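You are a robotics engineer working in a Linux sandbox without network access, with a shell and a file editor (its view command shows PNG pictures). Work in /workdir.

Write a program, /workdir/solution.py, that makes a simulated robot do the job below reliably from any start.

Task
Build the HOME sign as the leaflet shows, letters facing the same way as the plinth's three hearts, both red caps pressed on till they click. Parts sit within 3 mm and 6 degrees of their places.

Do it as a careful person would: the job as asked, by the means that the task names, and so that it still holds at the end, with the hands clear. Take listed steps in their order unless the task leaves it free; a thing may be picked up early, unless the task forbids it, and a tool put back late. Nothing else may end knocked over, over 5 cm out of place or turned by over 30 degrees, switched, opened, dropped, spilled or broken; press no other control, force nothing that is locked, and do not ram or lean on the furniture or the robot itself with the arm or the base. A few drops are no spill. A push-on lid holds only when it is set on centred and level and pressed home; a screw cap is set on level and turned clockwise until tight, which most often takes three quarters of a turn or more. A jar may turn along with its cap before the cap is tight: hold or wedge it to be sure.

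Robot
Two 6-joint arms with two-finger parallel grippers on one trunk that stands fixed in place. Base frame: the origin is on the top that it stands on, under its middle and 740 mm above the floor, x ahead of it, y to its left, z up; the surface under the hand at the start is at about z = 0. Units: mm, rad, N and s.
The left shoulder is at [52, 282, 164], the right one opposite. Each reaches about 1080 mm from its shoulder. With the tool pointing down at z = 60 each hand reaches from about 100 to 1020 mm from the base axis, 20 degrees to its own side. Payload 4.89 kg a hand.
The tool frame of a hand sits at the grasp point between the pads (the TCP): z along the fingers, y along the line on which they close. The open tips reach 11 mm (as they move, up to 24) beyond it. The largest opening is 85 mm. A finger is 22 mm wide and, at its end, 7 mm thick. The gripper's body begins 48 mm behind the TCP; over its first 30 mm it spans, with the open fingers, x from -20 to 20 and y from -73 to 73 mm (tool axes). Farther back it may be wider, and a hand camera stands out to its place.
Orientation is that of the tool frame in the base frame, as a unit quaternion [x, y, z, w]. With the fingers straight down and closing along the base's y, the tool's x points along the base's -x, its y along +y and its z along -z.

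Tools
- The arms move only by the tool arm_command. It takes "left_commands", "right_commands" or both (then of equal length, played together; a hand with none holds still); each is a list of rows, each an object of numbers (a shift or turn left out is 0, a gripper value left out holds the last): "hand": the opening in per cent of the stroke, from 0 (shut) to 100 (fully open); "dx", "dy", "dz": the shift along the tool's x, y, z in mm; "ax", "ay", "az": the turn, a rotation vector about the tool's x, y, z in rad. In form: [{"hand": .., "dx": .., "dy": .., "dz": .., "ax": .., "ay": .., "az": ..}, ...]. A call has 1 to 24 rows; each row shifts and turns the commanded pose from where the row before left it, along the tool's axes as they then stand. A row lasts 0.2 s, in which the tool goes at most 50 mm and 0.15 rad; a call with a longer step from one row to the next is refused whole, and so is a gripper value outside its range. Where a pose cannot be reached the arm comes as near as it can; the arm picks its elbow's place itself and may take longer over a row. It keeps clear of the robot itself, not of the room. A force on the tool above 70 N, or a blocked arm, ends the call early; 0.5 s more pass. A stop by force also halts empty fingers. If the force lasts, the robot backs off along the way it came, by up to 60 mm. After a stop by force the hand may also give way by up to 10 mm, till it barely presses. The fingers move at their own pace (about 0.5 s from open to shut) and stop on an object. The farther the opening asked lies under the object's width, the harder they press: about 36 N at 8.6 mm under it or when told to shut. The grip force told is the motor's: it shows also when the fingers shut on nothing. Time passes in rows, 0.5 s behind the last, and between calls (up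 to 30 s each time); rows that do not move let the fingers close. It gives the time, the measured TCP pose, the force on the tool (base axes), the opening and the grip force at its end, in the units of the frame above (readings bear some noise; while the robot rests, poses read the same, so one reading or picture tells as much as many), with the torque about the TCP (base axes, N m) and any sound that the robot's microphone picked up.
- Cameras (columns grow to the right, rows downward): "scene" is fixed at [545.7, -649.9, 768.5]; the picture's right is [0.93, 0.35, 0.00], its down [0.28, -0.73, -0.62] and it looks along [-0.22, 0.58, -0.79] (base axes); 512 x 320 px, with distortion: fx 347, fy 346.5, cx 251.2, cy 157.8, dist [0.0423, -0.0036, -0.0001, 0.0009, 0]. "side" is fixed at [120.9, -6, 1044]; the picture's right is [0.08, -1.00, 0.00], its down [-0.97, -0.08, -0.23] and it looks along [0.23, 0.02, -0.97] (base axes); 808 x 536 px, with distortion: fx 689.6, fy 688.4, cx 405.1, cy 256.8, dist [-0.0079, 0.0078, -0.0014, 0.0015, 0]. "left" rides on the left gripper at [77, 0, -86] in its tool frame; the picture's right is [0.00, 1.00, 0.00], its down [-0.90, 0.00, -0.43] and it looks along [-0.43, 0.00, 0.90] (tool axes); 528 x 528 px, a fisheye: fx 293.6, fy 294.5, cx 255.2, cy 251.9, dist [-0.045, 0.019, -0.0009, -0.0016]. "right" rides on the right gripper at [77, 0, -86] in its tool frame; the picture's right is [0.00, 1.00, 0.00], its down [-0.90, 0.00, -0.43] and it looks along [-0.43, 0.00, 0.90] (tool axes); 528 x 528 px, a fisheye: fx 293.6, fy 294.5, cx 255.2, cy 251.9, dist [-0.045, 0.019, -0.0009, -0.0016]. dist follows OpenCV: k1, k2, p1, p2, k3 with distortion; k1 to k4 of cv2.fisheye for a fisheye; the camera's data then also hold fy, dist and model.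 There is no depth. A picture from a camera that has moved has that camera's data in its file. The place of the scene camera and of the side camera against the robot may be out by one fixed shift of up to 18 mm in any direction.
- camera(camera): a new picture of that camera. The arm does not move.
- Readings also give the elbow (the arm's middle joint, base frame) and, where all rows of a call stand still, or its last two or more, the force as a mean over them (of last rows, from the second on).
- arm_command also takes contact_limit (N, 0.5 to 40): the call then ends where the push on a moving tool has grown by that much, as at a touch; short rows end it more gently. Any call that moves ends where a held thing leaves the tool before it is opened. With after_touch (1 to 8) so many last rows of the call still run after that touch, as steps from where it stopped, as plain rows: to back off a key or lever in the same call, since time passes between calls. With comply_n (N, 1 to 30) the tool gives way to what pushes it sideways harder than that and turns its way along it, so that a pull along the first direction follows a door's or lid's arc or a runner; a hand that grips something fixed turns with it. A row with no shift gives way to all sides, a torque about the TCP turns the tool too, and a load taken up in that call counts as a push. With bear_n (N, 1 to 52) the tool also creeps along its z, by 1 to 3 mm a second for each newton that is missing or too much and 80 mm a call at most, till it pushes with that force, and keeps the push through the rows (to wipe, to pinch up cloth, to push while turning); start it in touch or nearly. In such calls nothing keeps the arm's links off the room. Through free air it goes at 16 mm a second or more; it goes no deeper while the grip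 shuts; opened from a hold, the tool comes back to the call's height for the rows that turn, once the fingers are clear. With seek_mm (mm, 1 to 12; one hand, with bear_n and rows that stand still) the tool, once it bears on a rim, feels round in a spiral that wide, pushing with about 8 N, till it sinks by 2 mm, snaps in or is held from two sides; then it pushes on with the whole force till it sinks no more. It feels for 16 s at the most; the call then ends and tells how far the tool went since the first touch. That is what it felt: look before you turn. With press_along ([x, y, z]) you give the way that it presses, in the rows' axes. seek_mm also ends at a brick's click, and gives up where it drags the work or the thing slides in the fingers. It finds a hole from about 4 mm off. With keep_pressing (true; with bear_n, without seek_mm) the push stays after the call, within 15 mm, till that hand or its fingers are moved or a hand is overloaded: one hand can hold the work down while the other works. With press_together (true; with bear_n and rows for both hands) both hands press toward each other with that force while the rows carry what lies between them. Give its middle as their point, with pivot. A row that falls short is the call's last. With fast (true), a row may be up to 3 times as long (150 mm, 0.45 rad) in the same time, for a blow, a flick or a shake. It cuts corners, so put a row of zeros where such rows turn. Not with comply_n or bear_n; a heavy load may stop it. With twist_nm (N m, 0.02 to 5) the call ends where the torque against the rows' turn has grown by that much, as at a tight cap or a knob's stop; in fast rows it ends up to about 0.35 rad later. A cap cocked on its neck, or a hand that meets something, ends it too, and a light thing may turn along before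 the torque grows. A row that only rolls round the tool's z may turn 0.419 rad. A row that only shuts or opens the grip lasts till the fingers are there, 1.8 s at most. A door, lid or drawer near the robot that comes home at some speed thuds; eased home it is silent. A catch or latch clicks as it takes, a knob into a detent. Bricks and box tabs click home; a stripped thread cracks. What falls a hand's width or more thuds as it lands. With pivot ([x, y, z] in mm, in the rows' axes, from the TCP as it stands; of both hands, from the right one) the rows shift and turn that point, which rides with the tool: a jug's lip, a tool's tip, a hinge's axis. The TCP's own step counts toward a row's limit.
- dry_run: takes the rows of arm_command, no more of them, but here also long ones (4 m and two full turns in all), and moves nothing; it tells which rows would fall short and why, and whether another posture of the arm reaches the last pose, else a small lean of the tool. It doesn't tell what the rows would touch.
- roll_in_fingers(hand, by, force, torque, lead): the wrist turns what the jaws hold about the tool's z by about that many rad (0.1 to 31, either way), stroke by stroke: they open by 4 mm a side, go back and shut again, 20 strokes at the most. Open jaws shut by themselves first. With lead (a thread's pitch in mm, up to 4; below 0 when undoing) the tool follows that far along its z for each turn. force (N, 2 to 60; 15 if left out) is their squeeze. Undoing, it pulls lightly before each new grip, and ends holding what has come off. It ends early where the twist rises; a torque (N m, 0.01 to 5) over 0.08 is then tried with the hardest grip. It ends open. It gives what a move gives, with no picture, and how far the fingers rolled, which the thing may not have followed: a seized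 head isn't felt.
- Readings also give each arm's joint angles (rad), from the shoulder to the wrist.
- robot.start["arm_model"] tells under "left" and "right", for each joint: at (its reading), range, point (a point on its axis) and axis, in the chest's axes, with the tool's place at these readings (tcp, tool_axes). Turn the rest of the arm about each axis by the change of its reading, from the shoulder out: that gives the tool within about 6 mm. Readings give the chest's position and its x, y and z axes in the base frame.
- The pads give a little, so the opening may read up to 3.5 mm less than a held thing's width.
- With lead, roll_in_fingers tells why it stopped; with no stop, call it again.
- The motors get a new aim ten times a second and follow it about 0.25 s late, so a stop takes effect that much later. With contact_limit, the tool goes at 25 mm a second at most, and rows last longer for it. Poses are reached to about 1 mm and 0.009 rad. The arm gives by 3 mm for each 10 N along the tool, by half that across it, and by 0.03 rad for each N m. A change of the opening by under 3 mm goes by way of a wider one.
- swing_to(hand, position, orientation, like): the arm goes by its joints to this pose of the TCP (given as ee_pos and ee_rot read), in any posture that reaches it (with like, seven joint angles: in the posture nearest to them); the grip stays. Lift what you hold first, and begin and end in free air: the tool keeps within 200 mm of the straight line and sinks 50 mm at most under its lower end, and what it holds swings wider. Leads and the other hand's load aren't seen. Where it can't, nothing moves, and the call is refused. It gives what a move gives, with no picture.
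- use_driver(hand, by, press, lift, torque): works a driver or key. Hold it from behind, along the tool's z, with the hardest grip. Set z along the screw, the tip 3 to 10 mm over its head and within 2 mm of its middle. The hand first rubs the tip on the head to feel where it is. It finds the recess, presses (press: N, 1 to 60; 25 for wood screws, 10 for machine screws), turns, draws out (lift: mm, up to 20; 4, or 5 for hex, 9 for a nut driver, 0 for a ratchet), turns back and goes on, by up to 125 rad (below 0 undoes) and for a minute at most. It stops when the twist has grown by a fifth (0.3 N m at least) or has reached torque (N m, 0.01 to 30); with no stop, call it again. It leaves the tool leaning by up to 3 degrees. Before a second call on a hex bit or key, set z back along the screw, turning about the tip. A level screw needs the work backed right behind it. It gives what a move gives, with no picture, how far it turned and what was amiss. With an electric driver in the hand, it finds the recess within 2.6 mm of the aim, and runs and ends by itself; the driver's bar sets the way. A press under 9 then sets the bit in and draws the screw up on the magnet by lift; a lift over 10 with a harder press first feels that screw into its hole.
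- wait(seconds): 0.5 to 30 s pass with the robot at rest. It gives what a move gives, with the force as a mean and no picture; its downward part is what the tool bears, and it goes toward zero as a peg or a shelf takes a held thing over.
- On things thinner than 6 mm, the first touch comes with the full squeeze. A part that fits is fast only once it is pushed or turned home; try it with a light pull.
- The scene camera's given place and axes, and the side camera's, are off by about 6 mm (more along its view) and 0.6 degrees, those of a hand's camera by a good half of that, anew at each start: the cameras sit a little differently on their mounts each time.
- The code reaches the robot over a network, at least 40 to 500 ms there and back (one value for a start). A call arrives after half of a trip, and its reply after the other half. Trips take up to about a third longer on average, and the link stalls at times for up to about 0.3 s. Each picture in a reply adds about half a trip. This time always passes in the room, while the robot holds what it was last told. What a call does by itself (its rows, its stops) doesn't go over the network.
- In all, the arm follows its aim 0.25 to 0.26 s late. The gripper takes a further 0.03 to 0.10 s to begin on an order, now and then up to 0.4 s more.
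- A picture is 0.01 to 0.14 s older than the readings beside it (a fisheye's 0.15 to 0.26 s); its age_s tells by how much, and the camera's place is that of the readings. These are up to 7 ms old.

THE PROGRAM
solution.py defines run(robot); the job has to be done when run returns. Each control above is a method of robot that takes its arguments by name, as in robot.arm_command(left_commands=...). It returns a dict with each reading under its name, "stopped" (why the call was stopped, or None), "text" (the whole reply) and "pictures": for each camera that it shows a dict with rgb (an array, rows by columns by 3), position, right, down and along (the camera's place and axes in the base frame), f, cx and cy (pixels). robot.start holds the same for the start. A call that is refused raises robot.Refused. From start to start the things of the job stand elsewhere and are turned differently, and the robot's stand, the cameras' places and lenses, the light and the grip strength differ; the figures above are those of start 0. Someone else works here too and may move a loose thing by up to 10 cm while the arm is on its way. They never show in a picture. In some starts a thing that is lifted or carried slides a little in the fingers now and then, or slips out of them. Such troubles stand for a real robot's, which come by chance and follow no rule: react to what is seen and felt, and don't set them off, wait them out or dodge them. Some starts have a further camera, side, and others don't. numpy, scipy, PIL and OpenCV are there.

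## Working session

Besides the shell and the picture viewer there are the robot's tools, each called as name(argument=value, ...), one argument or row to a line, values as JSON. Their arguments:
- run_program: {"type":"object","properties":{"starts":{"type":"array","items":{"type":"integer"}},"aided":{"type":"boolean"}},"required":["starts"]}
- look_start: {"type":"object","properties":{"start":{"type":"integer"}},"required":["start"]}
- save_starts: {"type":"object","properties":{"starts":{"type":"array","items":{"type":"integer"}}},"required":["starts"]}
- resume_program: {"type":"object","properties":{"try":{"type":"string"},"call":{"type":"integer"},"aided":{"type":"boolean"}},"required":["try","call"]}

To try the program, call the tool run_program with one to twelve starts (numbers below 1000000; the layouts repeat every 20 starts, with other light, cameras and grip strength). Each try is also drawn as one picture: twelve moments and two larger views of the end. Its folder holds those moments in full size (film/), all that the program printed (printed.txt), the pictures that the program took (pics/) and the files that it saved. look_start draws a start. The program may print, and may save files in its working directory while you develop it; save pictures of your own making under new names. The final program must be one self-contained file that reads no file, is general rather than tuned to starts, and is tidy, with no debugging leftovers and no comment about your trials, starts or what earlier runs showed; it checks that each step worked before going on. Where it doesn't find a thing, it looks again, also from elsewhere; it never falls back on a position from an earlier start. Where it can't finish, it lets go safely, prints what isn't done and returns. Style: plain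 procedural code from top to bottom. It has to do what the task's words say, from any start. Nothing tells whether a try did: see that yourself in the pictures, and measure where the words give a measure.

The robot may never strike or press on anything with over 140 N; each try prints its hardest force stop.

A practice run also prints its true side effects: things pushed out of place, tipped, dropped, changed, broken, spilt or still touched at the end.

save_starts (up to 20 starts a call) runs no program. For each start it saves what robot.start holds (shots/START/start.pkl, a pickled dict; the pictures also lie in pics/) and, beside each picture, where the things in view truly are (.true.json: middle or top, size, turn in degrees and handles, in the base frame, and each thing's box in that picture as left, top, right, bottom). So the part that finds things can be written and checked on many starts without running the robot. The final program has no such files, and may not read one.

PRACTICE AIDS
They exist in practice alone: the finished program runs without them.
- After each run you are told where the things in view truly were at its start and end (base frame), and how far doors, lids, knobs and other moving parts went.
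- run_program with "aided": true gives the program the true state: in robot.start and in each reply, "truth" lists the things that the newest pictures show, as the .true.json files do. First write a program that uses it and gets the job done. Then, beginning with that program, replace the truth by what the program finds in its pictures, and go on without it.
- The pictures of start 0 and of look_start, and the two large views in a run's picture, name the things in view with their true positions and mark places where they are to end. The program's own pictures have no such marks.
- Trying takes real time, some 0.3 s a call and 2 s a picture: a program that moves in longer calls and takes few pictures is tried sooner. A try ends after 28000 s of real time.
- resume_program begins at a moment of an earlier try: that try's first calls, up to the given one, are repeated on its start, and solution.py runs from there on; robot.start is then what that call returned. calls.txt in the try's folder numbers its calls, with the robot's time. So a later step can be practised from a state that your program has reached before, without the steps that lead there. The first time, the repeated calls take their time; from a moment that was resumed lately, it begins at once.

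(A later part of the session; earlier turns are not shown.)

```bash
cd /workdir/w; wc -l src/*; cat src/p0_head.py src/p1_motion.py src/p2_shapes.py
```

```text
   61 src/p0_head.py
  148 src/p1_motion.py
  215 src/p2_shapes.py
  100 src/p3_view.py
  280 src/p4_find.py
  214 src/p5_plan.py
  304 src/p6_skills.py
  110 src/p7_run.py
 1432 total
"""Builds the HOME sign: four letter blocks onto the plinth's dowels, then the rail, then two caps.

Everything is measured with the hand cameras. Poses are 4x4 matrices in the base frame; mm and rad.
A thing's own frame has z up along its hole; the letter, and the plinth's hearts, face its -y.
"""
import itertools
from types import SimpleNamespace

import cv2
import numpy as np
from scipy.spatial.transform import Rotation

HANDS = ("left", "right")
SIDE = {"left": 1.0, "right": -1.0}
X, Y, Z = np.eye(3)


class Trouble(Exception):
    """A step did not work out; the job looks at the table again and has another go."""


# ---------------------------------------------------------------- poses

def pose(p=(0, 0, 0), turn=(0, 0, 0)):
    """A pose from a position and a rotation vector or matrix."""
    T = np.eye(4)
    turn = np.asarray(turn, float)
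    T[:3, :3] = turn if turn.ndim == 2 else cv2.Rodrigues(turn.reshape(3, 1))[0]
    T[:3, 3] = p
    return T


def inverse(T):
    return pose(-T[:3, :3].T @ T[:3, 3], T[:3, :3].T)


def apply(T, points):
    return np.asarray(points, float) @ T[:3, :3].T + T[:3, 3]


def shifted(T, by):
    return pose(T[:3, 3] + by, T[:3, :3])


def rotation_vector(R):
    return Rotation.from_matrix(R).as_rotvec()


def apart(A, B):
    """Distance and angle between two poses."""
    return np.linalg.norm(A[:3, 3] - B[:3, 3]), np.linalg.norm(rotation_vector(A[:3, :3].T @ B[:3, :3]))


def unit(v):
    return v / np.maximum(np.linalg.norm(v, axis=-1, keepdims=True), 1e-9)


def pointing_down(p, yaw=0.0, lean=0.0):
    """A tool pose with the fingers down, leaned about their closing line; at yaw 0 the camera is on the near side."""
    return pose(p, yaw * Z) @ pose(turn=(np.pi + lean) * Y)


# ---------------------------------------------------------------- arms

def read_arm(start):
    """Link lengths and joint ranges of the left arm; the right one is its mirror image."""
    model = start["arm_model"]["left"]
    base, shoulder, _, elbow, wrist1, wrist2, wrist3 = np.array(model["point"])
    across, ahead, along = np.array([model["axis"][1], model["axis"][5], model["tool_axes"][2]])

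    def in_plane(v):
        return np.linalg.norm(v - (v @ across) * across)

    return SimpleNamespace(base=base + start["chest position"], upper=in_plane(elbow - shoulder),
                           fore=in_plane(wrist1 - elbow), offset=abs((wrist2 - base) @ across),
                           wrist=abs((wrist3 - wrist2) @ ahead), tool=(model["tcp"] - wrist2) @ along,
                           limits=np.delete(model["range"], 2, axis=0))


def mirrored(hand, T):
    M = np.diag([1, SIDE[hand], 1, 1])
    return M @ T @ M


def forward(arm, hand, q):
    """The tool pose at these six joint angles."""
    T = pose(arm.base, -q[0] * Z) @ pose(turn=q[1] * Y) @ pose(arm.upper * Z, q[2] * Y)
    T = T @ pose(arm.fore * Z, -q[3] * Y) @ pose((arm.wrist, -arm.offset, 0), (q[4] - np.pi / 2) * X)
    return mirrored(hand, T @ pose(-arm.tool * Z, q[5] * Z) @ pose(turn=np.pi * Y))


def joints(arm, hand, T, margin=0.0):
    """The joint angles for a tool pose, elbow up, or None where it is out of range."""
    T = mirrored(hand, T)
    x, z = T[:3, 0], T[:3, 2]
    centre = T[:3, 3] - arm.tool * z - arm.base
    radius = np.hypot(centre[0], centre[1])
    if radius < arm.offset + 20:
        return None
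    heading = np.arctan2(centre[1], centre[0]) + np.arcsin(arm.offset / radius)
    ahead = np.array([np.cos(heading), np.sin(heading), 0])
    across = np.array([-ahead[1], ahead[0], 0])
    axis = unit(np.cross(z, across))
    wrist = centre - arm.wrist * axis
    out, up = wrist @ ahead, wrist[2]
    bend = (out ** 2 + up ** 2 - arm.upper ** 2 - arm.fore ** 2) / (2 * arm.upper * arm.fore)
    if abs(bend) > 1 - margin:
        return None
    elbow = np.arccos(bend)
    shoulder = np.arctan2(out, up) - np.arctan2(arm.fore * np.sin(elbow), arm.upper + arm.fore * bend)
    q = np.array([-heading, shoulder, elbow, shoulder + elbow - np.arctan2(-axis[2], axis @ ahead),
                  np.pi / 2 + np.arctan2(z @ across, z @ np.cross(across, axis)),
                  np.arctan2(np.cross(z, axis) @ x, -axis @ x)])
    return q if np.all((q > arm.limits[:, 0] + margin) & (q < arm.limits[:, 1] - margin)) else None


def tool_pose(job, hand):
    return pose(job.reading[hand + "_ee_pos"], Rotation.from_quat(job.reading[hand + "_ee_rot"]).as_matrix())


def opening(job, hand):
    return job.reading[hand + "_grip_width"]


def force(job, hand):
    return np.array(job.reading[hand + "_contact_force"])


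def rows_through(poses):
    rows = []
    for A, B in zip(poses, poses[1:]):
        step = inverse(A) @ B
        values = [*step[:3, 3], *rotation_vector(step[:3, :3])]
        rows.append(dict(zip(("dx", "dy", "dz", "ax", "ay", "az"), map(float, values))))
    return rows


def between(A, B, s):
    turn = rotation_vector(A[:3, :3].T @ B[:3, :3])
    return pose((1 - s) * A[:3, 3] + s * B[:3, 3], A[:3, :3]) @ pose(turn=s * turn)


def eased(poses, step):
    """Poses one row apart along a chain of poses, slow at both ends."""
    gaps = [apart(A, B) for A, B in zip(poses, poses[1:])]
    marks = np.cumsum([0] + [max(d / step, a / 0.14, 1e-6) for d, a in gaps])
    count = int(np.ceil(marks[-1] + 2)) if marks[-1] > 0.3 else 1
    speed = np.minimum(1, np.minimum(np.arange(count) + 1, count - np.arange(count)) / 3)
    out = [poses[0]]
    for at in np.cumsum(speed) / speed.sum() * marks[-1]:
        i = min(np.searchsorted(marks, at) - 1, len(gaps) - 1)
        out.append(between(poses[i], poses[i + 1], (at - marks[i]) / (marks[i + 1] - marks[i])))
    return out


def command(job, hand, rows, **options):
    """Plays the rows and tells why they were stopped, or None."""
    for first in range(0, len(rows), 24):
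        job.reading = job.robot.arm_command(**{hand + "_commands": rows[first:first + 24]}, **options)
        if job.reading["stopped"]:
            break
    return job.reading["stopped"]


def follow(job, hand, poses, step=45.0):
    """Moves through free air along the poses."""
    for chain in (list(poses), [poses[-1]]):
        stopped = command(job, hand, rows_through(eased([tool_pose(job, hand)] + chain, step)) + [{"dx": 0.0}])
        distance, angle = apart(tool_pose(job, hand), poses[-1])
        if not stopped and distance < 8 and angle < 0.06:
            return
        if stopped or distance > 30:
            break
    raise Trouble(f"the {hand} hand did not arrive: {stopped or 'it fell short'}")


def set_opening(job, hand, width):
    command(job, hand, [{"hand": float(np.clip(width / 0.85, 0, 100))}])


def sweep(arm, hand, A, B, straight):
    """Poses from A to B, in a line or round the arm's base, with the wrist turning the way that its range allows."""
    qa, qb = joints(arm, hand, A, -0.01), joints(arm, hand, B)
    if qa is None or qb is None:
        return [B]
    count = int(max(apart(A, B)[0] / 70, np.abs(qa - qb).max() / 0.45)) + 1
    poses = []
    for s in np.arange(1, count) / count:
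        T = forward(arm, hand, (1 - s) * qa + s * qb)
        line = (1 - s) * A[:3, 3] + s * B[:3, 3]
        T[:3, 3] = line if straight else (T[0, 3], T[1, 3], line[2])
        poses.append(T)
    return poses + [B]


def robot_reaches(job, hand, poses):
    """Asks the robot whether the arm can follow these poses without meeting itself."""
    picks = np.unique(np.linspace(0, len(poses) - 1, 24).round().astype(int))
    try:
        rows = rows_through([tool_pose(job, hand)] + [poses[i] for i in picks])
        return "short" not in job.robot.dry_run(**{hand + "_commands": rows})["text"]
    except job.robot.Refused:
        return False


def parking_pose(arm, hand):
    """High up and turned inward, which swings the shoulder back out of the other arm's way."""
    return forward(arm, hand, np.array([0.44, -0.2, 1.0, 0.8, np.pi / 2, 0.44]))


# ---------------------------------------------------------------- the kit

BLOCKS = {"H block": -78.0, "heart block": -26.0, "M block": 26.0, "E block": 78.0}   # dowel's x on the plinth
CAPS = ("first cap", "second cap")
PARTS = (*BLOCKS, "rail", *CAPS)
TRAYS = ("first tray", "second tray")
COLOUR = {"plinth": "brown", "H block": "black", "heart block": "white", "M block": "blue", "E block": "purple",
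          "rail": "brown", "first cap": "red", "second cap": "red", "first tray": "green", "second tray": "green"}
HALF = {"plinth": (120, 42.5, 15), "block": (22, 22, 22), "rail": (108, 13, 6), "cap": (11, 11, 10.5),
        "tray": (140, 160, 8)}
HALF = {kind: np.array(half, float) for kind, half in HALF.items()}
REST_HEIGHT = {"plinth": 19.0, "block": 24.5, "rail": 15.0, "cap": 13.0, "tray": 8.0}   # of the middle, roughly
EDGE_RADIUS = {"plinth": 1.2, "block": 0.8, "rail": 0.7}
HOLES = {"block": [(0.0, 4.75)], "rail": [(-78.0, 4.95), (78.0, 4.95)]}   # x and radius
STROKES = {"H block": (6.5, [[(-9, -14), (-9, 14)], [(9, -14), (9, 14)], [(-9, 0), (9, 0)]]),   # pen width, lines
           "heart block": (16, [[(-8, 6), (0, -5), (8, 6)]]),
           "M block": (6.5, [[(-12, -14), (-12, 13), (0, -6), (12, 13), (12, -14)]]),
           "E block": (6.5, [[(8, 13), (-9, 13), (-9, -13), (8, -13)], [(-9, 0), (7, 0)]]),
           "plinth": (8, [[(x - 3.5, 2.5), (x, -2.5), (x + 3.5, 2.5)] for x in (-26, 0, 26)])}
DOWEL_RADIUS = 4.0
TRAY_FLOOR, TRAY_RIM = 5.0, 4.5
LEAFLET_WIDTH, LEAFLET_LENGTH, LEAFLET_SLOPE = 420.0, 322.0, np.radians(55)
CAMERA_MOUNT = pose((77, 0, -86), [[0, -0.9026, -0.4305], [1, 0, 0], [0, -0.4305, 0.9026]])
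CORNERS = np.array(list(itertools.product((-1, 1), repeat=3)), float)


def kind_of(name):
    return name.split()[-1]


def dowel_tip(x):
    """Height of a dowel's tip over the plinth's middle: the outer two are long."""
    return 80.0 if abs(x) > 50 else 45.0


def box(T, low, high):
    """A box between two corners given in the frame T, as its pose and half size."""
    low, high = np.array(low, float), np.array(high, float)
    return T @ pose((low + high) / 2), np.abs(high - low) / 2


ROBOT_BODY = [box(pose(), (-100, -50, 0), (50, 50, 25)), box(pose(), (-60, -30, 0), (30, 30, 1100))] \
    + [box(pose((60, y, 0)), (-85, -85, 0), (85, 85, 230)) for y in (-420, 420)]


def solids(name, T):
    """A thing as a list of boxes."""
    kind = kind_of(name)
    if kind == "leaflet":
        depth, half = LEAFLET_LENGTH * np.cos(LEAFLET_SLOPE), LEAFLET_WIDTH / 2
        return [box(T @ pose(turn=-LEAFLET_SLOPE * Y), (0, -half, -150), (LEAFLET_LENGTH, half, 0)),
                box(T, (depth + 15, -1500, 0), (depth + 300, 1500, 1500))]   # the wall behind it
    hx, hy, hz = HALF[kind]
    if kind == "tray":
        boxes = [box(T, (-hx, -hy, -hz), (hx, hy, TRAY_FLOOR - hz))]
        for s in (-1, 1):   # the rims, and the two ribs that a tray may have
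            boxes += [box(T, (s * hx, -hy, -hz), (s * (hx - TRAY_RIM), hy, hz)),
                      box(T, (-hx, s * hy, -hz), (hx, s * (hy - TRAY_RIM), hz)),
                      box(T, (s * 41, -50, -hz), (s * 49, 50, 5))]
        return boxes
    boxes = [(T, HALF[kind])]
    if kind == "plinth":
        r = DOWEL_RADIUS
        boxes += [box(T, (x - r, -r, hz), (x + r, r, dowel_tip(x))) for x in BLOCKS.values()]
    return boxes


def seats(name):
    """The poses on the plinth in which a part is in its place."""
    if name in BLOCKS:
        return [pose((BLOCKS[name], 0, 37))]
    if name == "rail":
        return [pose((0, 0, 65), turn) for turn in Rotation.create_group("D2").as_matrix()]
    return [pose((x, 0, 82.3), yaw * Z) for x in (-78, 78) for yaw in np.arange(24) * np.pi / 12]


def finger_reach(width):
    """How far the fingertips stand out beyond the TCP: they swing on links as they close."""
    return np.sqrt(57.15 ** 2 - (width / 2 - 4.9) ** 2) - 32.3


def finger_solids(T, width):
    """The fingers and the gripper's front as boxes."""
    y, tip = width / 2, finger_reach(width)
    boxes = [box(T, (-20, -73, -78), (20, 73, -53))]
    for s in (-1, 1):
        boxes += [box(T, (-11, s * y, tip - 38), (11, s * (y + 7.5), tip)),
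                  box(T, (-11, s * (y + 7), tip - 38), (11, s * (y + 14), tip - 13)),
                  box(T, (-19, s * (y - 2), -48), (19, s * (y + 31), tip - 40))]
    return boxes


def hand_solids(T, width):
    """The whole hand as boxes: fingers, body, camera and the case on the far side."""
    return finger_solids(T, width) + [box(T, (-42, -45, -245), (42, 45, -70)), box(T, (40, -24, -130), (104, 24, -66)),
                                      box(T, (-85, -30, -150), (-40, 30, -80))]


def arm_solids(arm, hand, q):
    """Upper arm, forearm and wrist as boxes."""
    upper = pose(arm.base, -q[0] * Z) @ pose(turn=q[1] * Y)
    fore = upper @ pose(arm.upper * Z, q[2] * Y)
    wrist = fore @ pose(arm.fore * Z, -q[3] * Y)
    boxes = [box(upper, (-60, -200, -40), (60, -75, arm.upper + 60)), box(fore, (-55, -75, -60), (55, 55, arm.fore + 45)),
             box(wrist, (-50, -arm.offset - 45, -50), (arm.wrist + 45, 0, 50))]
    return [(mirrored(hand, T), half) for T, half in boxes]


def stacked(boxes):
    poses = np.array([T for T, _ in boxes])
    return poses[:, :3, :3], poses[:, :3, 3], np.array([half for _, half in boxes])


def extent(boxes):
    """The lowest and the highest x, y and z of the boxes."""
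    R, centre, half = stacked(boxes)
    reach = (np.abs(R) @ half[:, :, None])[:, :, 0]
    return (centre - reach).min(0), (centre + reach).max(0)


def behind(eye, points, boxes, grow):
    """Which points the boxes hide from the eye."""
    R, centre, half = stacked(boxes)
    start = (eye - centre)[:, None] @ R
    way = (points - eye)[None] @ R
    way = np.where(np.abs(way) < 1e-9, 1e-9, way)
    reach = (half[:, None] + grow) * np.sign(way)
    enter, leave = ((-reach - start) / way).max(2), ((reach - start) / way).min(2)
    return np.any((enter < leave) & (enter < 1) & (leave > 0), axis=0)


def gaps(first, second):
    """The room between each box of one list and each of another, along their best separating axis."""
    (Ra, ca, ha), (Rb, cb, hb) = stacked(first), stacked(second)
    a, b = np.broadcast_arrays(Ra.transpose(0, 2, 1)[:, None], Rb.transpose(0, 2, 1)[None])
    crossed = np.cross(a[:, :, :, None], b[:, :, None]).reshape(len(ca), len(cb), 9, 3)
    axes = np.concatenate([a, b, unit(crossed + 1e-7 * Z)], axis=2)
    spans = np.abs(axes @ Ra[:, None]) @ ha[:, None, :, None] + np.abs(axes @ Rb[None]) @ hb[None, :, :, None]
    return (np.abs(axes @ (cb[None] - ca[:, None])[..., None]) - spans).max(axis=(2, 3))


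def circle(angles):
    return np.stack([np.cos(angles), np.sin(angles), 0 * angles], axis=1)


def cap_surface():
    rise = np.linspace(0, np.pi / 2, 10)
    profile = [(10.8, -10.5)] + list(zip(10.9 * np.cos(rise), 0.5 + 9.7 * np.sin(rise)))
    return np.vstack([r * circle(np.linspace(0, 2 * np.pi, 36, endpoint=False)) + z * Z for r, z in profile])


CAP_SURFACE = cap_surface()


def cap_outline(eye):
    ahead = unit(-eye)
    aside = unit(np.cross(ahead, X if abs(ahead[0]) < 0.8 else Y))
    rays = CAP_SURFACE - eye
    flat = np.stack([rays @ aside, rays @ np.cross(ahead, aside)], axis=1) / (rays @ ahead)[:, None]
    hull = cv2.convexHull((1000 * flat).astype(np.float32), returnPoints=False)[:, 0]
    hull = np.append(hull, hull[0])
    length = np.append(0, np.cumsum(np.linalg.norm(np.diff(flat[hull], axis=0), axis=1)))
    at = np.linspace(0, length[-1], 48, endpoint=False)
    points = np.stack([np.interp(at, length, c) for c in CAP_SURFACE[hull].T], axis=1)
    return [(points, np.roll(points, -1, 0) - np.roll(points, 1, 0), True)]


def box_outline(half, radius, eye, spacing):
    parts = []
    for along in range(3):
        a, b, c = np.roll(np.eye(3), -along, axis=0)
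        steps = np.linspace(-1, 1, max(2, int(2 * half[along] / spacing))) * (half[along] - 3)
        for m, n in itertools.product((b, -b), (c, -c)):
            middle = (m + n) * (half - radius)
            sight = unit(eye - middle)
            facing = [(unit(eye - normal * half) @ normal, 2 * np.abs(other) @ half) for normal, other in ((m, n), (n, m))]
            seen = [cosine > 0 for cosine, _ in facing]
            if all(seen) and min(cosine * depth for cosine, depth in facing) > 0.014 * np.linalg.norm(eye):
                out = unit(m + n)
            elif any(seen) and not all(seen):
                out = unit(np.cross(a, sight))
                out = out * np.sign(out @ (m + n))
            else:
                continue
            parts.append((middle + radius * out + steps[:, None] * a, np.tile(a, (len(steps), 1)), not all(seen)))
    return parts


def outline(kind, eye):
    """The edges of a thing as seen from the eye, in the thing's frame: points, directions, and which are its contour."""
    half = HALF[kind]
    if kind == "cap":
        parts = cap_outline(eye)
    elif kind == "tray":   # the rim's inner edge is its clearest line
        steps = np.linspace(-0.97, 0.97, 30)[:, None]
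        parts = [((out + steps * way + Z) * (half - (TRAY_RIM, TRAY_RIM, 0)), np.tile(way, (len(steps), 1)), True)
                 for out, way in ((X, Y), (-X, Y), (Y, X), (-Y, X))]
    else:
        parts = box_outline(half, EDGE_RADIUS[kind], eye, 3 if kind == "block" else 5)
    if abs(eye[2]) - half[2] > 0.35 * np.linalg.norm(eye):
        ring = circle(np.linspace(0, 2 * np.pi, 16, endpoint=False))
        for x, radius in HOLES.get(kind, []):
            parts.append((radius * ring + (x, 0, np.sign(eye[2]) * half[2]), np.cross(Z, ring), False))
    if kind == "plinth":
        for x in BLOCKS.values():
            away = unit((x * X - eye) * (1, 1, 0))
            heights = np.arange(dowel_tip(x) - 4, half[2] + 6, -4)
            for side in (np.cross(Z, away), np.cross(away, Z)):
                parts.append((x * X + DOWEL_RADIUS * side + heights[:, None] * Z, np.tile(Z, (len(heights), 1)), False))
            rim = circle(np.arctan2(away[1], away[0]) + np.linspace(-0.9, 0.9, 7))
            parts.append((3.3 * rim + (x, 0, dowel_tip(x)), np.cross(Z, rim), False))
    return (np.vstack([p[0] for p in parts]), unit(np.vstack([p[1] for p in parts])),
            np.concatenate([np.full(len(p[0]), p[2]) for p in parts]))
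```

```bash
cd /workdir/w; cat src/p3_view.py src/p4_find.py
```

```text
# ---------------------------------------------------------------- pictures

def make_view(job, hand, picture):
    """A hand camera's picture, freed of its colour cast, with all that is needed to measure in it."""
    axes = np.column_stack([picture["right"], picture["down"], picture["along"]])
    rgb = cv2.GaussianBlur(np.asarray(picture["rgb"], np.float32), (0, 0), 0.6)
    if hand not in job.white:
        job.white[hand] = white_balance(rgb)
    lit = cv2.erode((cv2.blur(rgb.max(2), (5, 5)) > 12).astype(np.uint8), np.ones((9, 9), np.uint8))
    lit = cv2.fillConvexPoly(np.zeros_like(lit), cv2.convexHull(cv2.findNonZero(lit)), 1)
    lit = cv2.erode(lit, np.ones((7, 7), np.uint8), borderValue=0)
    rgb = rgb / job.white[hand]
    level = np.percentile(rgb[:rgb.shape[0] // 2, :, 1][lit[:rgb.shape[0] // 2] > 0], 65)
    rgb = rgb * np.float32(150 / level)
    return SimpleNamespace(hand=hand, given=pose(picture["position"], Rotation.from_matrix(axes).as_matrix()),
                           lens=picture, rgb=rgb, lit=lit, colours=colour_maps(rgb),
                           fingers=finger_solids(tool_pose(job, hand), opening(job, hand)))


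def white_balance(rgb):
    """The colour cast of a picture that shows mostly the grey table."""
    pixels = rgb[:rgb.shape[0] // 2:3, ::3].reshape(-1, 3)
    pixels = pixels[(pixels.min(1) > 40) & (pixels.max(1) < 245)]
    tint = np.log(pixels[:, [0, 2]] / pixels[:, [1]])
    tint = tint[(np.abs(tint[:, 0] - tint[:, 1]) < 0.4) & (np.abs(tint.sum(1)) < 0.5)]
    tint = tint[tint.sum(1) > np.percentile(tint.sum(1), 85) - 0.15]   # leaves out the green trays
    red, blue = np.exp(np.median(tint, axis=0))
    return np.array([red, 1, blue], np.float32)


def ramp(values, zero, one):
    return np.clip((values - zero) / (one - zero), 0, 1)


def colour_maps(rgb):
    """For each colour of the kit, how much each pixel looks like it, from 0 to 1."""
    logs = np.log(cv2.GaussianBlur(rgb, (0, 0), 0.6) + 8)
    red, blue, light = logs[..., 0] - logs[..., 1], logs[..., 2] - logs[..., 1], logs.max(2) - np.float32(np.log(158))
    around = cv2.medianBlur(np.clip(rgb[::4, ::4, 1], 0, 255).astype(np.uint8), 45)
    standing_out = logs[..., 1] - np.log(cv2.resize(around, rgb.shape[1::-1]).astype(np.float32) + 8)
    return {"green": ramp(red, -0.03, -0.07) * ramp(blue, -0.02, -0.06),
            "brown": ramp(red, 0.04, 0.09) * ramp(blue, -0.01, -0.06) * ramp(red, 0.7, 0.5),
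            "blue": ramp(red, -0.06, -0.12) * ramp(blue, 0.08, 0.14),
            "purple": ramp(red, -0.06, 0.0) * ramp(blue, 0.16, 0.26) * ramp(red - blue, 0.15, 0.0),
            "red": ramp(red, 0.45, 0.75),
            "black": ramp(light, -0.5, -0.75) * ramp(np.abs(red), 0.17, 0.1) * ramp(np.abs(blue - 0.06), 0.2, 0.13),
            "white": ramp(standing_out, 0.04, 0.2) * ramp(np.abs(red), 0.12, 0.08) * ramp(np.abs(blue - 0.04), 0.14, 0.1)}


def camera_pose(job, view):
    return view.given @ job.mount[view.hand]


def distorted(lens, angle):
    return angle * np.polyval([*lens["dist"][3::-1], 1], angle * angle)


def project(lens, camera, points):
    """Pixels of points in a fisheye picture."""
    local = (points - camera[:3, 3]) @ camera[:3, :3]
    off_axis = np.maximum(np.hypot(local[..., 0], local[..., 1]), 1e-9)
    scale = distorted(lens, np.minimum(np.arctan2(off_axis, local[..., 2]), 1.5)) / off_axis
    return local[..., :2] * scale[..., None] * (lens["f"], lens["fy"]) + (lens["cx"], lens["cy"])


def onto_plane(lens, camera, pixels, height):
    """Where the rays through these pixels meet a level plane."""
    flat = (pixels - (lens["cx"], lens["cy"])) / (lens["f"], lens["fy"])
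    angles = np.linspace(0, 1.5, 200)
    angle = np.interp(np.linalg.norm(flat, axis=1), distorted(lens, angles), angles)
    rays = np.column_stack([unit(flat) * np.sin(angle)[:, None], np.cos(angle)]) @ camera[:3, :3].T
    return camera[:3, 3] + rays * ((height - camera[2, 3]) / np.minimum(rays[:, 2], -0.01))[:, None]


def sample(image, pixels, method=cv2.INTER_LINEAR):
    """The image's values at a table of pixels."""
    return cv2.remap(image, pixels.astype(np.float32), None, method)


def places(job):
    """The poses of all things whose place is known: lying about, seated on the plinth or held."""
    known = dict(job.things)
    if "plinth" in known:
        known.update({name: known["plinth"] @ T for name, T in job.seated.items()})
    if job.held:
        known[job.held] = tool_pose(job, job.hand) @ job.grip
    return known


def visible(job, view, points, name=None, grow=1.5):
    """Which points show in the picture: inside it, and not behind the fingers or a known thing other than name."""
    camera = camera_pose(job, view)
    boxes = view.fingers + ROBOT_BODY
    for other, T in places(job).items():
        if other != name and kind_of(other) != "tray":
            boxes += solids(other, T)
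    inside = sample(view.lit, project(view.lens, camera, points)[None], cv2.INTER_NEAREST)[0] > 0
    return inside & ~behind(camera[:3, 3], points, boxes, grow)


# ---------------------------------------------------------------- finding and measuring

# How far a thing may be from a guess, in x, y, z and in turns about them.
ON_TABLE = (20, 20, 0.05, 0.0002, 0.0002, 0.5)
UPRIGHT = (20, 20, 2, 0.01, 0.01, 0.5)
ANYHOW = (20, 20, 10, 0.3, 0.3, 0.5)
LEAST_COLOUR = {"plinth": 0.3, "tray": -1, "block": 0.15, "rail": 0.5, "cap": 0.5}


def edge_matches(job, view, name, T, reach):
    """Pairs the visible outline of a thing at T with the picture's edges that lie within reach pixels of it."""
    camera = camera_pose(job, view)
    points, ways, contour = outline(kind_of(name), apply(inverse(T), camera[:3, 3]))
    pixels = project(view.lens, camera, apply(T, points))
    tangent = unit(project(view.lens, camera, apply(T, points + 0.5 * ways)) - pixels)
    normal = tangent[:, ::-1] * (1, -1)
    offsets = np.arange(-reach - 1, reach + 1.01, 0.25)
    across = pixels[:, None] + offsets[:, None] * normal[:, None]
    profile = sum(sample(view.rgb, across + s * tangent[:, None], cv2.INTER_CUBIC) for s in (-0.8, 0.8)) / 2
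    slope = np.linalg.norm(profile[:, 4:] - profile[:, :-4], axis=2)
    before, here, after, offsets = slope[:, :-4], slope[:, 2:-2], slope[:, 4:], offsets[4:-4]
    peaks = (here >= slope[:, 1:-3]) & (here > slope[:, 3:-1]) & (here > 3)
    best = np.arange(len(points)), np.argmax(peaks * np.sqrt(here) * np.exp(-(offsets / reach) ** 2), axis=1)
    curve = np.minimum(before[best] - 2 * here[best] + after[best], -1e-6)
    offset = offsets[best[1]] + np.clip(0.25 * (before[best] - after[best]) / curve, -0.3, 0.3)
    seen = visible(job, view, apply(T, points), name)
    strength = seen * peaks[best] * ramp(here[best], 2, 8)
    inward = np.sign(((project(view.lens, camera, T[:3, 3]) - pixels) * normal).sum(1))[:, None] * normal
    colour = sample(view.colours[COLOUR[name]], pixels[:, None] + [[2.5], [-2.5]] * inward[:, None])
    return SimpleNamespace(points=points, pixels=pixels, normal=normal, offset=offset, strength=strength, seen=seen,
                           colour=(colour[:, 0] - colour[:, 1])[seen & contour])


def nudged(T, by, axes):
    """A pose shifted and turned about its own origin, along the given axes."""
    return pose(T[:3, 3] + axes @ by[:3], pose(turn=axes @ by[3:])[:3, :3] @ T[:3, :3])


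def fit(job, name, guess, views, spread, reaches=(5, 4, 3, 2, 2), axes=np.eye(3), calibrate=False):
    """The pose near the guess at which a thing's outline lies best on the pictures' edges.

    With calibrate, the place of the camera on its hand is corrected as well.
    """
    T, hand = guess, views[0].hand
    steps = np.diag([0.01] * 3 + [1e-4] * 3)
    for reach in reaches:
        slopes, offsets, strengths = [], [], []
        for view in views:
            match, camera = edge_matches(job, view, name, T, reach), camera_pose(job, view)
            trials = [(nudged(T, step, axes), camera) for step in steps]
            trials += [(T, camera @ pose(step[:3], step[3:])) for step in steps if calibrate]
            moves = [project(view.lens, C, apply(P, match.points)) - match.pixels for P, C in trials]
            slopes.append((np.array(moves) * match.normal).sum(2).T / np.resize(steps.diagonal(), len(trials)))
            offsets.append(match.offset)
            strengths.append(match.strength)
        slopes, offsets, strengths = np.vstack(slopes), np.concatenate(offsets), np.concatenate(strengths)
        off = [*(T[:3, 3] - guess[:3, 3]) @ axes, *rotation_vector(T[:3, :3] @ guess[:3, :3].T) @ axes]
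        allowed = np.array(spread, float)
        if calibrate:
            off += [*job.mount[hand][:3, 3], *rotation_vector(job.mount[hand][:3, :3])]
            allowed = np.append(allowed, [3] * 3 + [0.01] * 3)
        change = np.zeros(len(off))
        for _ in range(4):
            weights = 2 * strengths / (1 + ((offsets - slopes @ change) / (0.12 * reach ** 1.5)) ** 2) / reach
            prior = 1 / (allowed ** 2 + (off + change) ** 2 / 9)
            change = np.linalg.solve((slopes.T * weights) @ slopes + np.diag(prior), (slopes.T * weights) @ offsets - prior * off)
        T = nudged(T, change[:6], axes)
        if calibrate:
            job.mount[hand] = job.mount[hand] @ pose(change[6:9], change[9:])
    return T


def evidence(job, name, T, view):
    """How much of a thing at T the picture would show, and how well its edges and colour are borne out, 0 to 1."""
    match = edge_matches(job, view, name, T, 2)
    edges = (match.strength * ramp(np.abs(match.offset), 1.4, 0.5)).sum() / max(match.seen.sum(), 10)
    return SimpleNamespace(shown=match.seen.mean(), edges=edges, colour=match.colour.sum() / max(len(match.colour), 5))


def merit(job, name, T, views):
    found = [evidence(job, name, T, view) for view in views]
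    return np.average([e.edges + 0.5 * e.colour for e in found], weights=[e.shown + 0.01 for e in found])


def fit_any_tilt(job, name, guess, views):
    """Like fit, for a thing that may lean on something or have fallen over."""
    kind = kind_of(name)
    ahead = max(guess[:3, 0], guess[:3, 1] * 0.5, key=lambda axis: np.hypot(axis[0], axis[1]))
    level = pose(guess[:3, 3], np.arctan2(ahead[1], ahead[0]) * Z)
    tilts = {"block": [0.35 * X, 0.35 * Y, -0.35 * X, -0.35 * Y],
             "rail": [a * X + b * Y for a in (-0.4, 0, 0.4, np.pi / 2) for b in (-0.12, 0, 0.12)],
             "cap": [*(np.pi / 2 * circle(np.arange(8) * np.pi / 4)), np.pi * X]}.get(kind, [])
    flat = fit(job, name, level, views, UPRIGHT, (7, 5, 3, 2, 2))
    starts = [guess, flat] + [flat @ pose(turn=tilt) for tilt in tilts]
    options = [fit(job, name, start, views, ANYHOW, (7, 5, 4, 3, 2, 2)) for start in starts]
    best = max(options, key=lambda T: merit(job, name, T, views))
    if merit(job, name, flat, views) > merit(job, name, best, views) - 0.03:
        best = flat
    return best, min(evidence(job, name, best, view).edges for view in views)


def marking(name, points):
    """Where letter, hearts and holes make a thing's faces lighter (+1) or darker (-1)."""
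    half, (pen, lines) = HALF[kind_of(name)], STROKES[name]
    flat, drawn = points[:, [0, 2]], np.zeros(len(points))
    for line in lines:
        for a, b in zip(np.array(line), np.array(line)[1:]):
            nearest = a + np.clip((flat - a) @ (b - a) / ((b - a) @ (b - a)), 0, 1)[:, None] * (b - a)
            drawn = np.maximum(drawn, ramp(np.linalg.norm(flat - nearest, axis=1), pen / 2 + 1.5, pen / 2 - 1.5))
    drawn *= (points[:, 1] < 0.5 - half[1]) * (-1 if COLOUR[name] == "white" else 1)
    return drawn - (name in BLOCKS) * (np.abs(points[:, 2]) > half[2] - 0.5) * ramp(np.hypot(points[:, 0], points[:, 1]), 6, 3.5)


def read_faces(job, name, T, views):
    """The pose turned so that the letter, or the hearts, stand upright on its -y face; and how clear that is."""
    half = HALF[kind_of(name)]
    turns = Rotation.create_group("O" if name in BLOCKS else "C2").as_matrix()
    costs = np.array([4.0 * (T[2, :3] @ turn[:, 2] < 0.7) for turn in turns])
    for view, axis, sign in itertools.product(views, range(3) if name in BLOCKS else [1], (-1, 1)):
        camera = camera_pose(job, view)
        steps = [[sign * half[i]] if i == axis else np.arange(4 - min(half[i], 44), min(half[i], 44) - 3, 2) for i in range(3)]
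        points = np.array(list(itertools.product(*steps)))
        facing = sign * unit(camera[:3, 3] - apply(T, points.mean(0))) @ T[:3, axis]
        points = points[visible(job, view, apply(T, points), name)]
        if facing < 0.25 or len(points) < 150:
            continue
        shade = np.log(sample(view.rgb, project(view.lens, camera, apply(T, points))[None])[0].min(1) + 15)
        shade = np.clip(shade - shade.mean(), -0.4, 0.4)
        costs += [4 * (facing - 0.15) * len(points) * np.var(shade - 0.5 * marking(name, points @ turn)) for turn in turns]
    best = turns[np.argmin(costs)]
    alike = [best] + [best @ np.diag([-1, 1, -1])] * (name == "H block")
    others = [cost for cost, turn in zip(costs, turns) if not any(np.allclose(turn, same) for same in alike)]
    return T @ pose(turn=best), min(others) - costs.min()


def colour_scores(job, view, name, image, spots):
    """For rows of x, y, z and yaw: how well the thing's top is filled with its colour, and its surroundings aren't."""
    half, camera = HALF[kind_of(name)], camera_pose(job, view)
    normals = np.repeat([X, Y, -X, -Y], 5, axis=0)
    border = (normals + np.cross(Z, normals) * np.tile(np.linspace(-0.8, 0.8, 5), 4)[:, None]) * half
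    if kind_of(name) == "cap":
        border, half = unit(border) * half, half * (1, 1, 0.2)
    cos, sin = np.cos(spots[:, 3:]), np.sin(spots[:, 3:])

    def placed(points):
        x, y, z = np.moveaxis(points, -1, 0)
        return spots[:, None, :3] + np.stack([cos * x - sin * y, sin * x + cos * y, z + 0 * cos], axis=-1)

    facing = ((camera[:3, 3] - placed(border)) * (placed(normals) - spots[:, None, :3])).sum(2) > 0
    inner = placed(np.vstack([border - 3 * normals, 0.5 * border[1::2]]) + half[2] * Z)
    outer = placed(border + 4 * normals + np.where(facing, -half[2], half[2])[..., None] * Z)
    inner, outer = (sample(image, project(view.lens, camera, points)).mean(1) for points in (inner, outer))
    return (inner[:, 0] / (inner[:, 1] + 0.05) - outer[:, 0] / (outer[:, 1] + 0.05)) * np.minimum(inner[:, 1], outer[:, 1]) ** 0.3


def colour_search(job, view, name, height):
    """The likeliest upright pose of a thing with its middle at this height, from its colour alone, or None."""
    kind, camera, colour = kind_of(name), camera_pose(job, view), view.colours[COLOUR[name]]
    rows, columns = np.mgrid[2:colour.shape[0]:4, 2:colour.shape[1]:4]
    pixels = np.column_stack([columns.ravel(), rows.ravel()])
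    points = onto_plane(view.lens, camera, pixels, height)
    free = np.linalg.norm(points - camera[:3, 3], axis=1) < 1.9 * (camera[2, 3] - height)
    if name == TRAYS[1] and TRAYS[0] in job.things:
        free &= ~behind(camera[:3, 3], points, [(job.things[TRAYS[0]], HALF[kind])], 15)
    seeds = free & (colour[rows, columns].ravel() > 0.5)
    if seeds.sum() < 5 or visible(job, view, points[seeds], name, 3).sum() < 5:
        return None
    free &= visible(job, view, points, name, 3)
    known = cv2.resize(free.reshape(rows.shape).astype(np.float32), colour.shape[::-1]) * view.lit
    image = np.dstack([colour * known, known])
    step = max(3, HALF[kind][1] / 6)
    cells = np.unique(np.round(onto_plane(view.lens, camera, pixels[seeds & free], height + HALF[kind][2] / 2)[:, :2] / step), axis=0)
    yaws = {"cap": [0], "block": np.arange(6) * np.pi / 12}.get(kind, np.arange(24) * np.pi / 24)
    random = np.random.default_rng(0)
    spots = random.permutation([(*(cell * step), height, yaw) for cell in random.permutation(cells)[:1000] for yaw in yaws])[:6000]
    for scale in (1.5, 1, 0.5, 0.25):
        best = spots[np.argsort(-colour_scores(job, view, name, image, spots))[:20]]
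        spots = np.vstack([best, np.repeat(best, 25, axis=0) + scale * random.normal(size=(25 * len(best), 4)) * (step, step, 0, 0.07)])
    scores = colour_scores(job, view, name, image, spots)
    x, y, z, yaw = spots[np.argmax(scores)]
    return pose((x, y, z), yaw * Z) if scores.max() > 0.35 else None


def contrast(job, views, points, across):
    """How clearly the pictures show an edge through each point, 0 to 1, with the given step leading across it."""
    total, count = np.zeros(points.shape[:2]), np.zeros(points.shape[:2])
    for view in views:
        camera = camera_pose(job, view)
        first, second = (sample(view.rgb, project(view.lens, camera, points + s * across)) for s in (-1, 1))
        seen = sample(view.lit, project(view.lens, camera, points), cv2.INTER_NEAREST) > 0
        seen &= np.minimum(first.max(2), second.max(2)) > 70
        total += seen * ramp(np.linalg.norm(first - second, axis=2), 4, 25)
        count += seen
    return total / (count + 0.3)


def find_leaflet(job, views):
    """The pose of the leaflet's foot, from its lower edge and its two sides, or None."""
    xs, ys = np.arange(300, 800, 2.0), np.arange(-700, 700, 10.0)
    feet = []
    for yaw in np.radians(np.arange(-8, 8.1, 1)):
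        grid = apply(pose(turn=yaw * Z), xs[:, None, None] * X + ys[:, None] * Y)
        lines = cv2.blur(contrast(job, views, grid, 2 * X), (int(LEAFLET_WIDTH / 10), 1), borderType=cv2.BORDER_CONSTANT)
        feet += [(line.max(), x, yaw, line) for x, line in zip(xs, lines)]
    fine, half = np.arange(-700, 700, 2.0), int(LEAFLET_WIDTH / 4)
    best, found = 0.5, None
    for _, x, yaw, line in sorted(feet, key=lambda foot: -foot[0])[:40]:
        foot = pose(turn=yaw * Z) @ pose(x * X)
        grid = apply(foot @ pose(turn=-LEAFLET_SLOPE * Y), fine[:, None, None] * Y + np.arange(5, 200, 10)[:, None] * X)
        sides = contrast(job, views, grid, 2 * Y).mean(1)
        scores = (np.interp(fine, ys, line)[half:-half] + sides[:-2 * half] + sides[2 * half:]) / 3
        if scores.max() > best:
            best, found = scores.max(), foot @ pose(fine[half + np.argmax(scores)] * Y)
    return found


def work_area(job):
    """The lowest and highest x and y to which the arms may go: near the robot and the kit, where no wall can be."""
    low, high = extent(ROBOT_BODY[:1] + [(T, HALF["tray"]) for name, T in job.things.items() if name in TRAYS])
    return np.array([-350, min(low[1] - 220, -560)]), np.array([900, max(high[1] + 220, 560)])


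def plausible(job, view, name, T):
    """Whether a thing that seems to be at T is in the work area, rests on something and is not the painted heart."""
    low, high = work_area(job)
    own, known = solids(name, T)[:1], places(job)
    others = [b for other, P in known.items() if other != name for b in solids(other, P)]
    underside = extent(own)[0][2]
    if name in CAPS and "heart block" in known:
        eye = camera_pose(job, view)[:3, 3]
        ground = eye + (T[:3, 3] - eye) * eye[2] / (eye[2] - T[2, 3])
        if behind(eye, ground[None], solids("heart block", known["heart block"]), 0)[0]:
            return False
    return (name in TRAYS or np.all(T[:2, 3] > low + 60) and np.all(T[:2, 3] < high - 60)) \
        and underside > -12 and (underside < 20 or gaps(own, others).min() < 5)


def confirmed(job, view, name, T):
    found = evidence(job, name, T, view)
    return found.shown > 0.5 and found.edges > 0.62 and found.colour > LEAST_COLOUR[kind_of(name)]


def search(job, view, name):
    """The pose of a thing anywhere in the picture, on the table or on top of the sign, or None."""
    for rise in (0, 32, 76) if name in PARTS and name not in job.things else (0,):
        guess = colour_search(job, view, name, REST_HEIGHT[kind_of(name)] + rise)
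        if guess is not None:
            T = fit(job, name, guess, [view], UPRIGHT if name in PARTS else ON_TABLE)
            if name in PARTS and evidence(job, name, T, view).edges < 0.7:
                T = fit_any_tilt(job, name, T, [view])[0]
            if confirmed(job, view, name, T) and plausible(job, view, name, T):
                return T
    return None


def take_stock(job, view):
    """Brings the known places up to date: finds what is missing or has moved, and forgets what is gone."""
    for name in (*TRAYS, "plinth", *PARTS):
        if name == job.held or name in job.seated or name == TRAYS[1] and TRAYS[0] not in job.things:
            continue
        old = job.things.get(name)
        if old is not None:
            before = evidence(job, name, old, view)
            if before.shown > 0.3 and before.edges > 0.65:
                continue
            T = fit(job, name, old, [view], UPRIGHT if name in PARTS else ON_TABLE, (9, 6, 4, 3, 2, 2))
            if confirmed(job, view, name, T):
                job.things[name] = T
                continue
            if name in TRAYS or before.colour > 0.3:
                continue
            if before.shown > 0.8 and before.edges < 0.4 and before.colour < 0.1:
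                del job.things[name]
                job.studied.discard(name)
        T = search(job, view, name)
        if T is not None and (name not in job.things or apart(T, old)[0] < 150):
            job.things[name] = T
            job.studied.discard(name)
```

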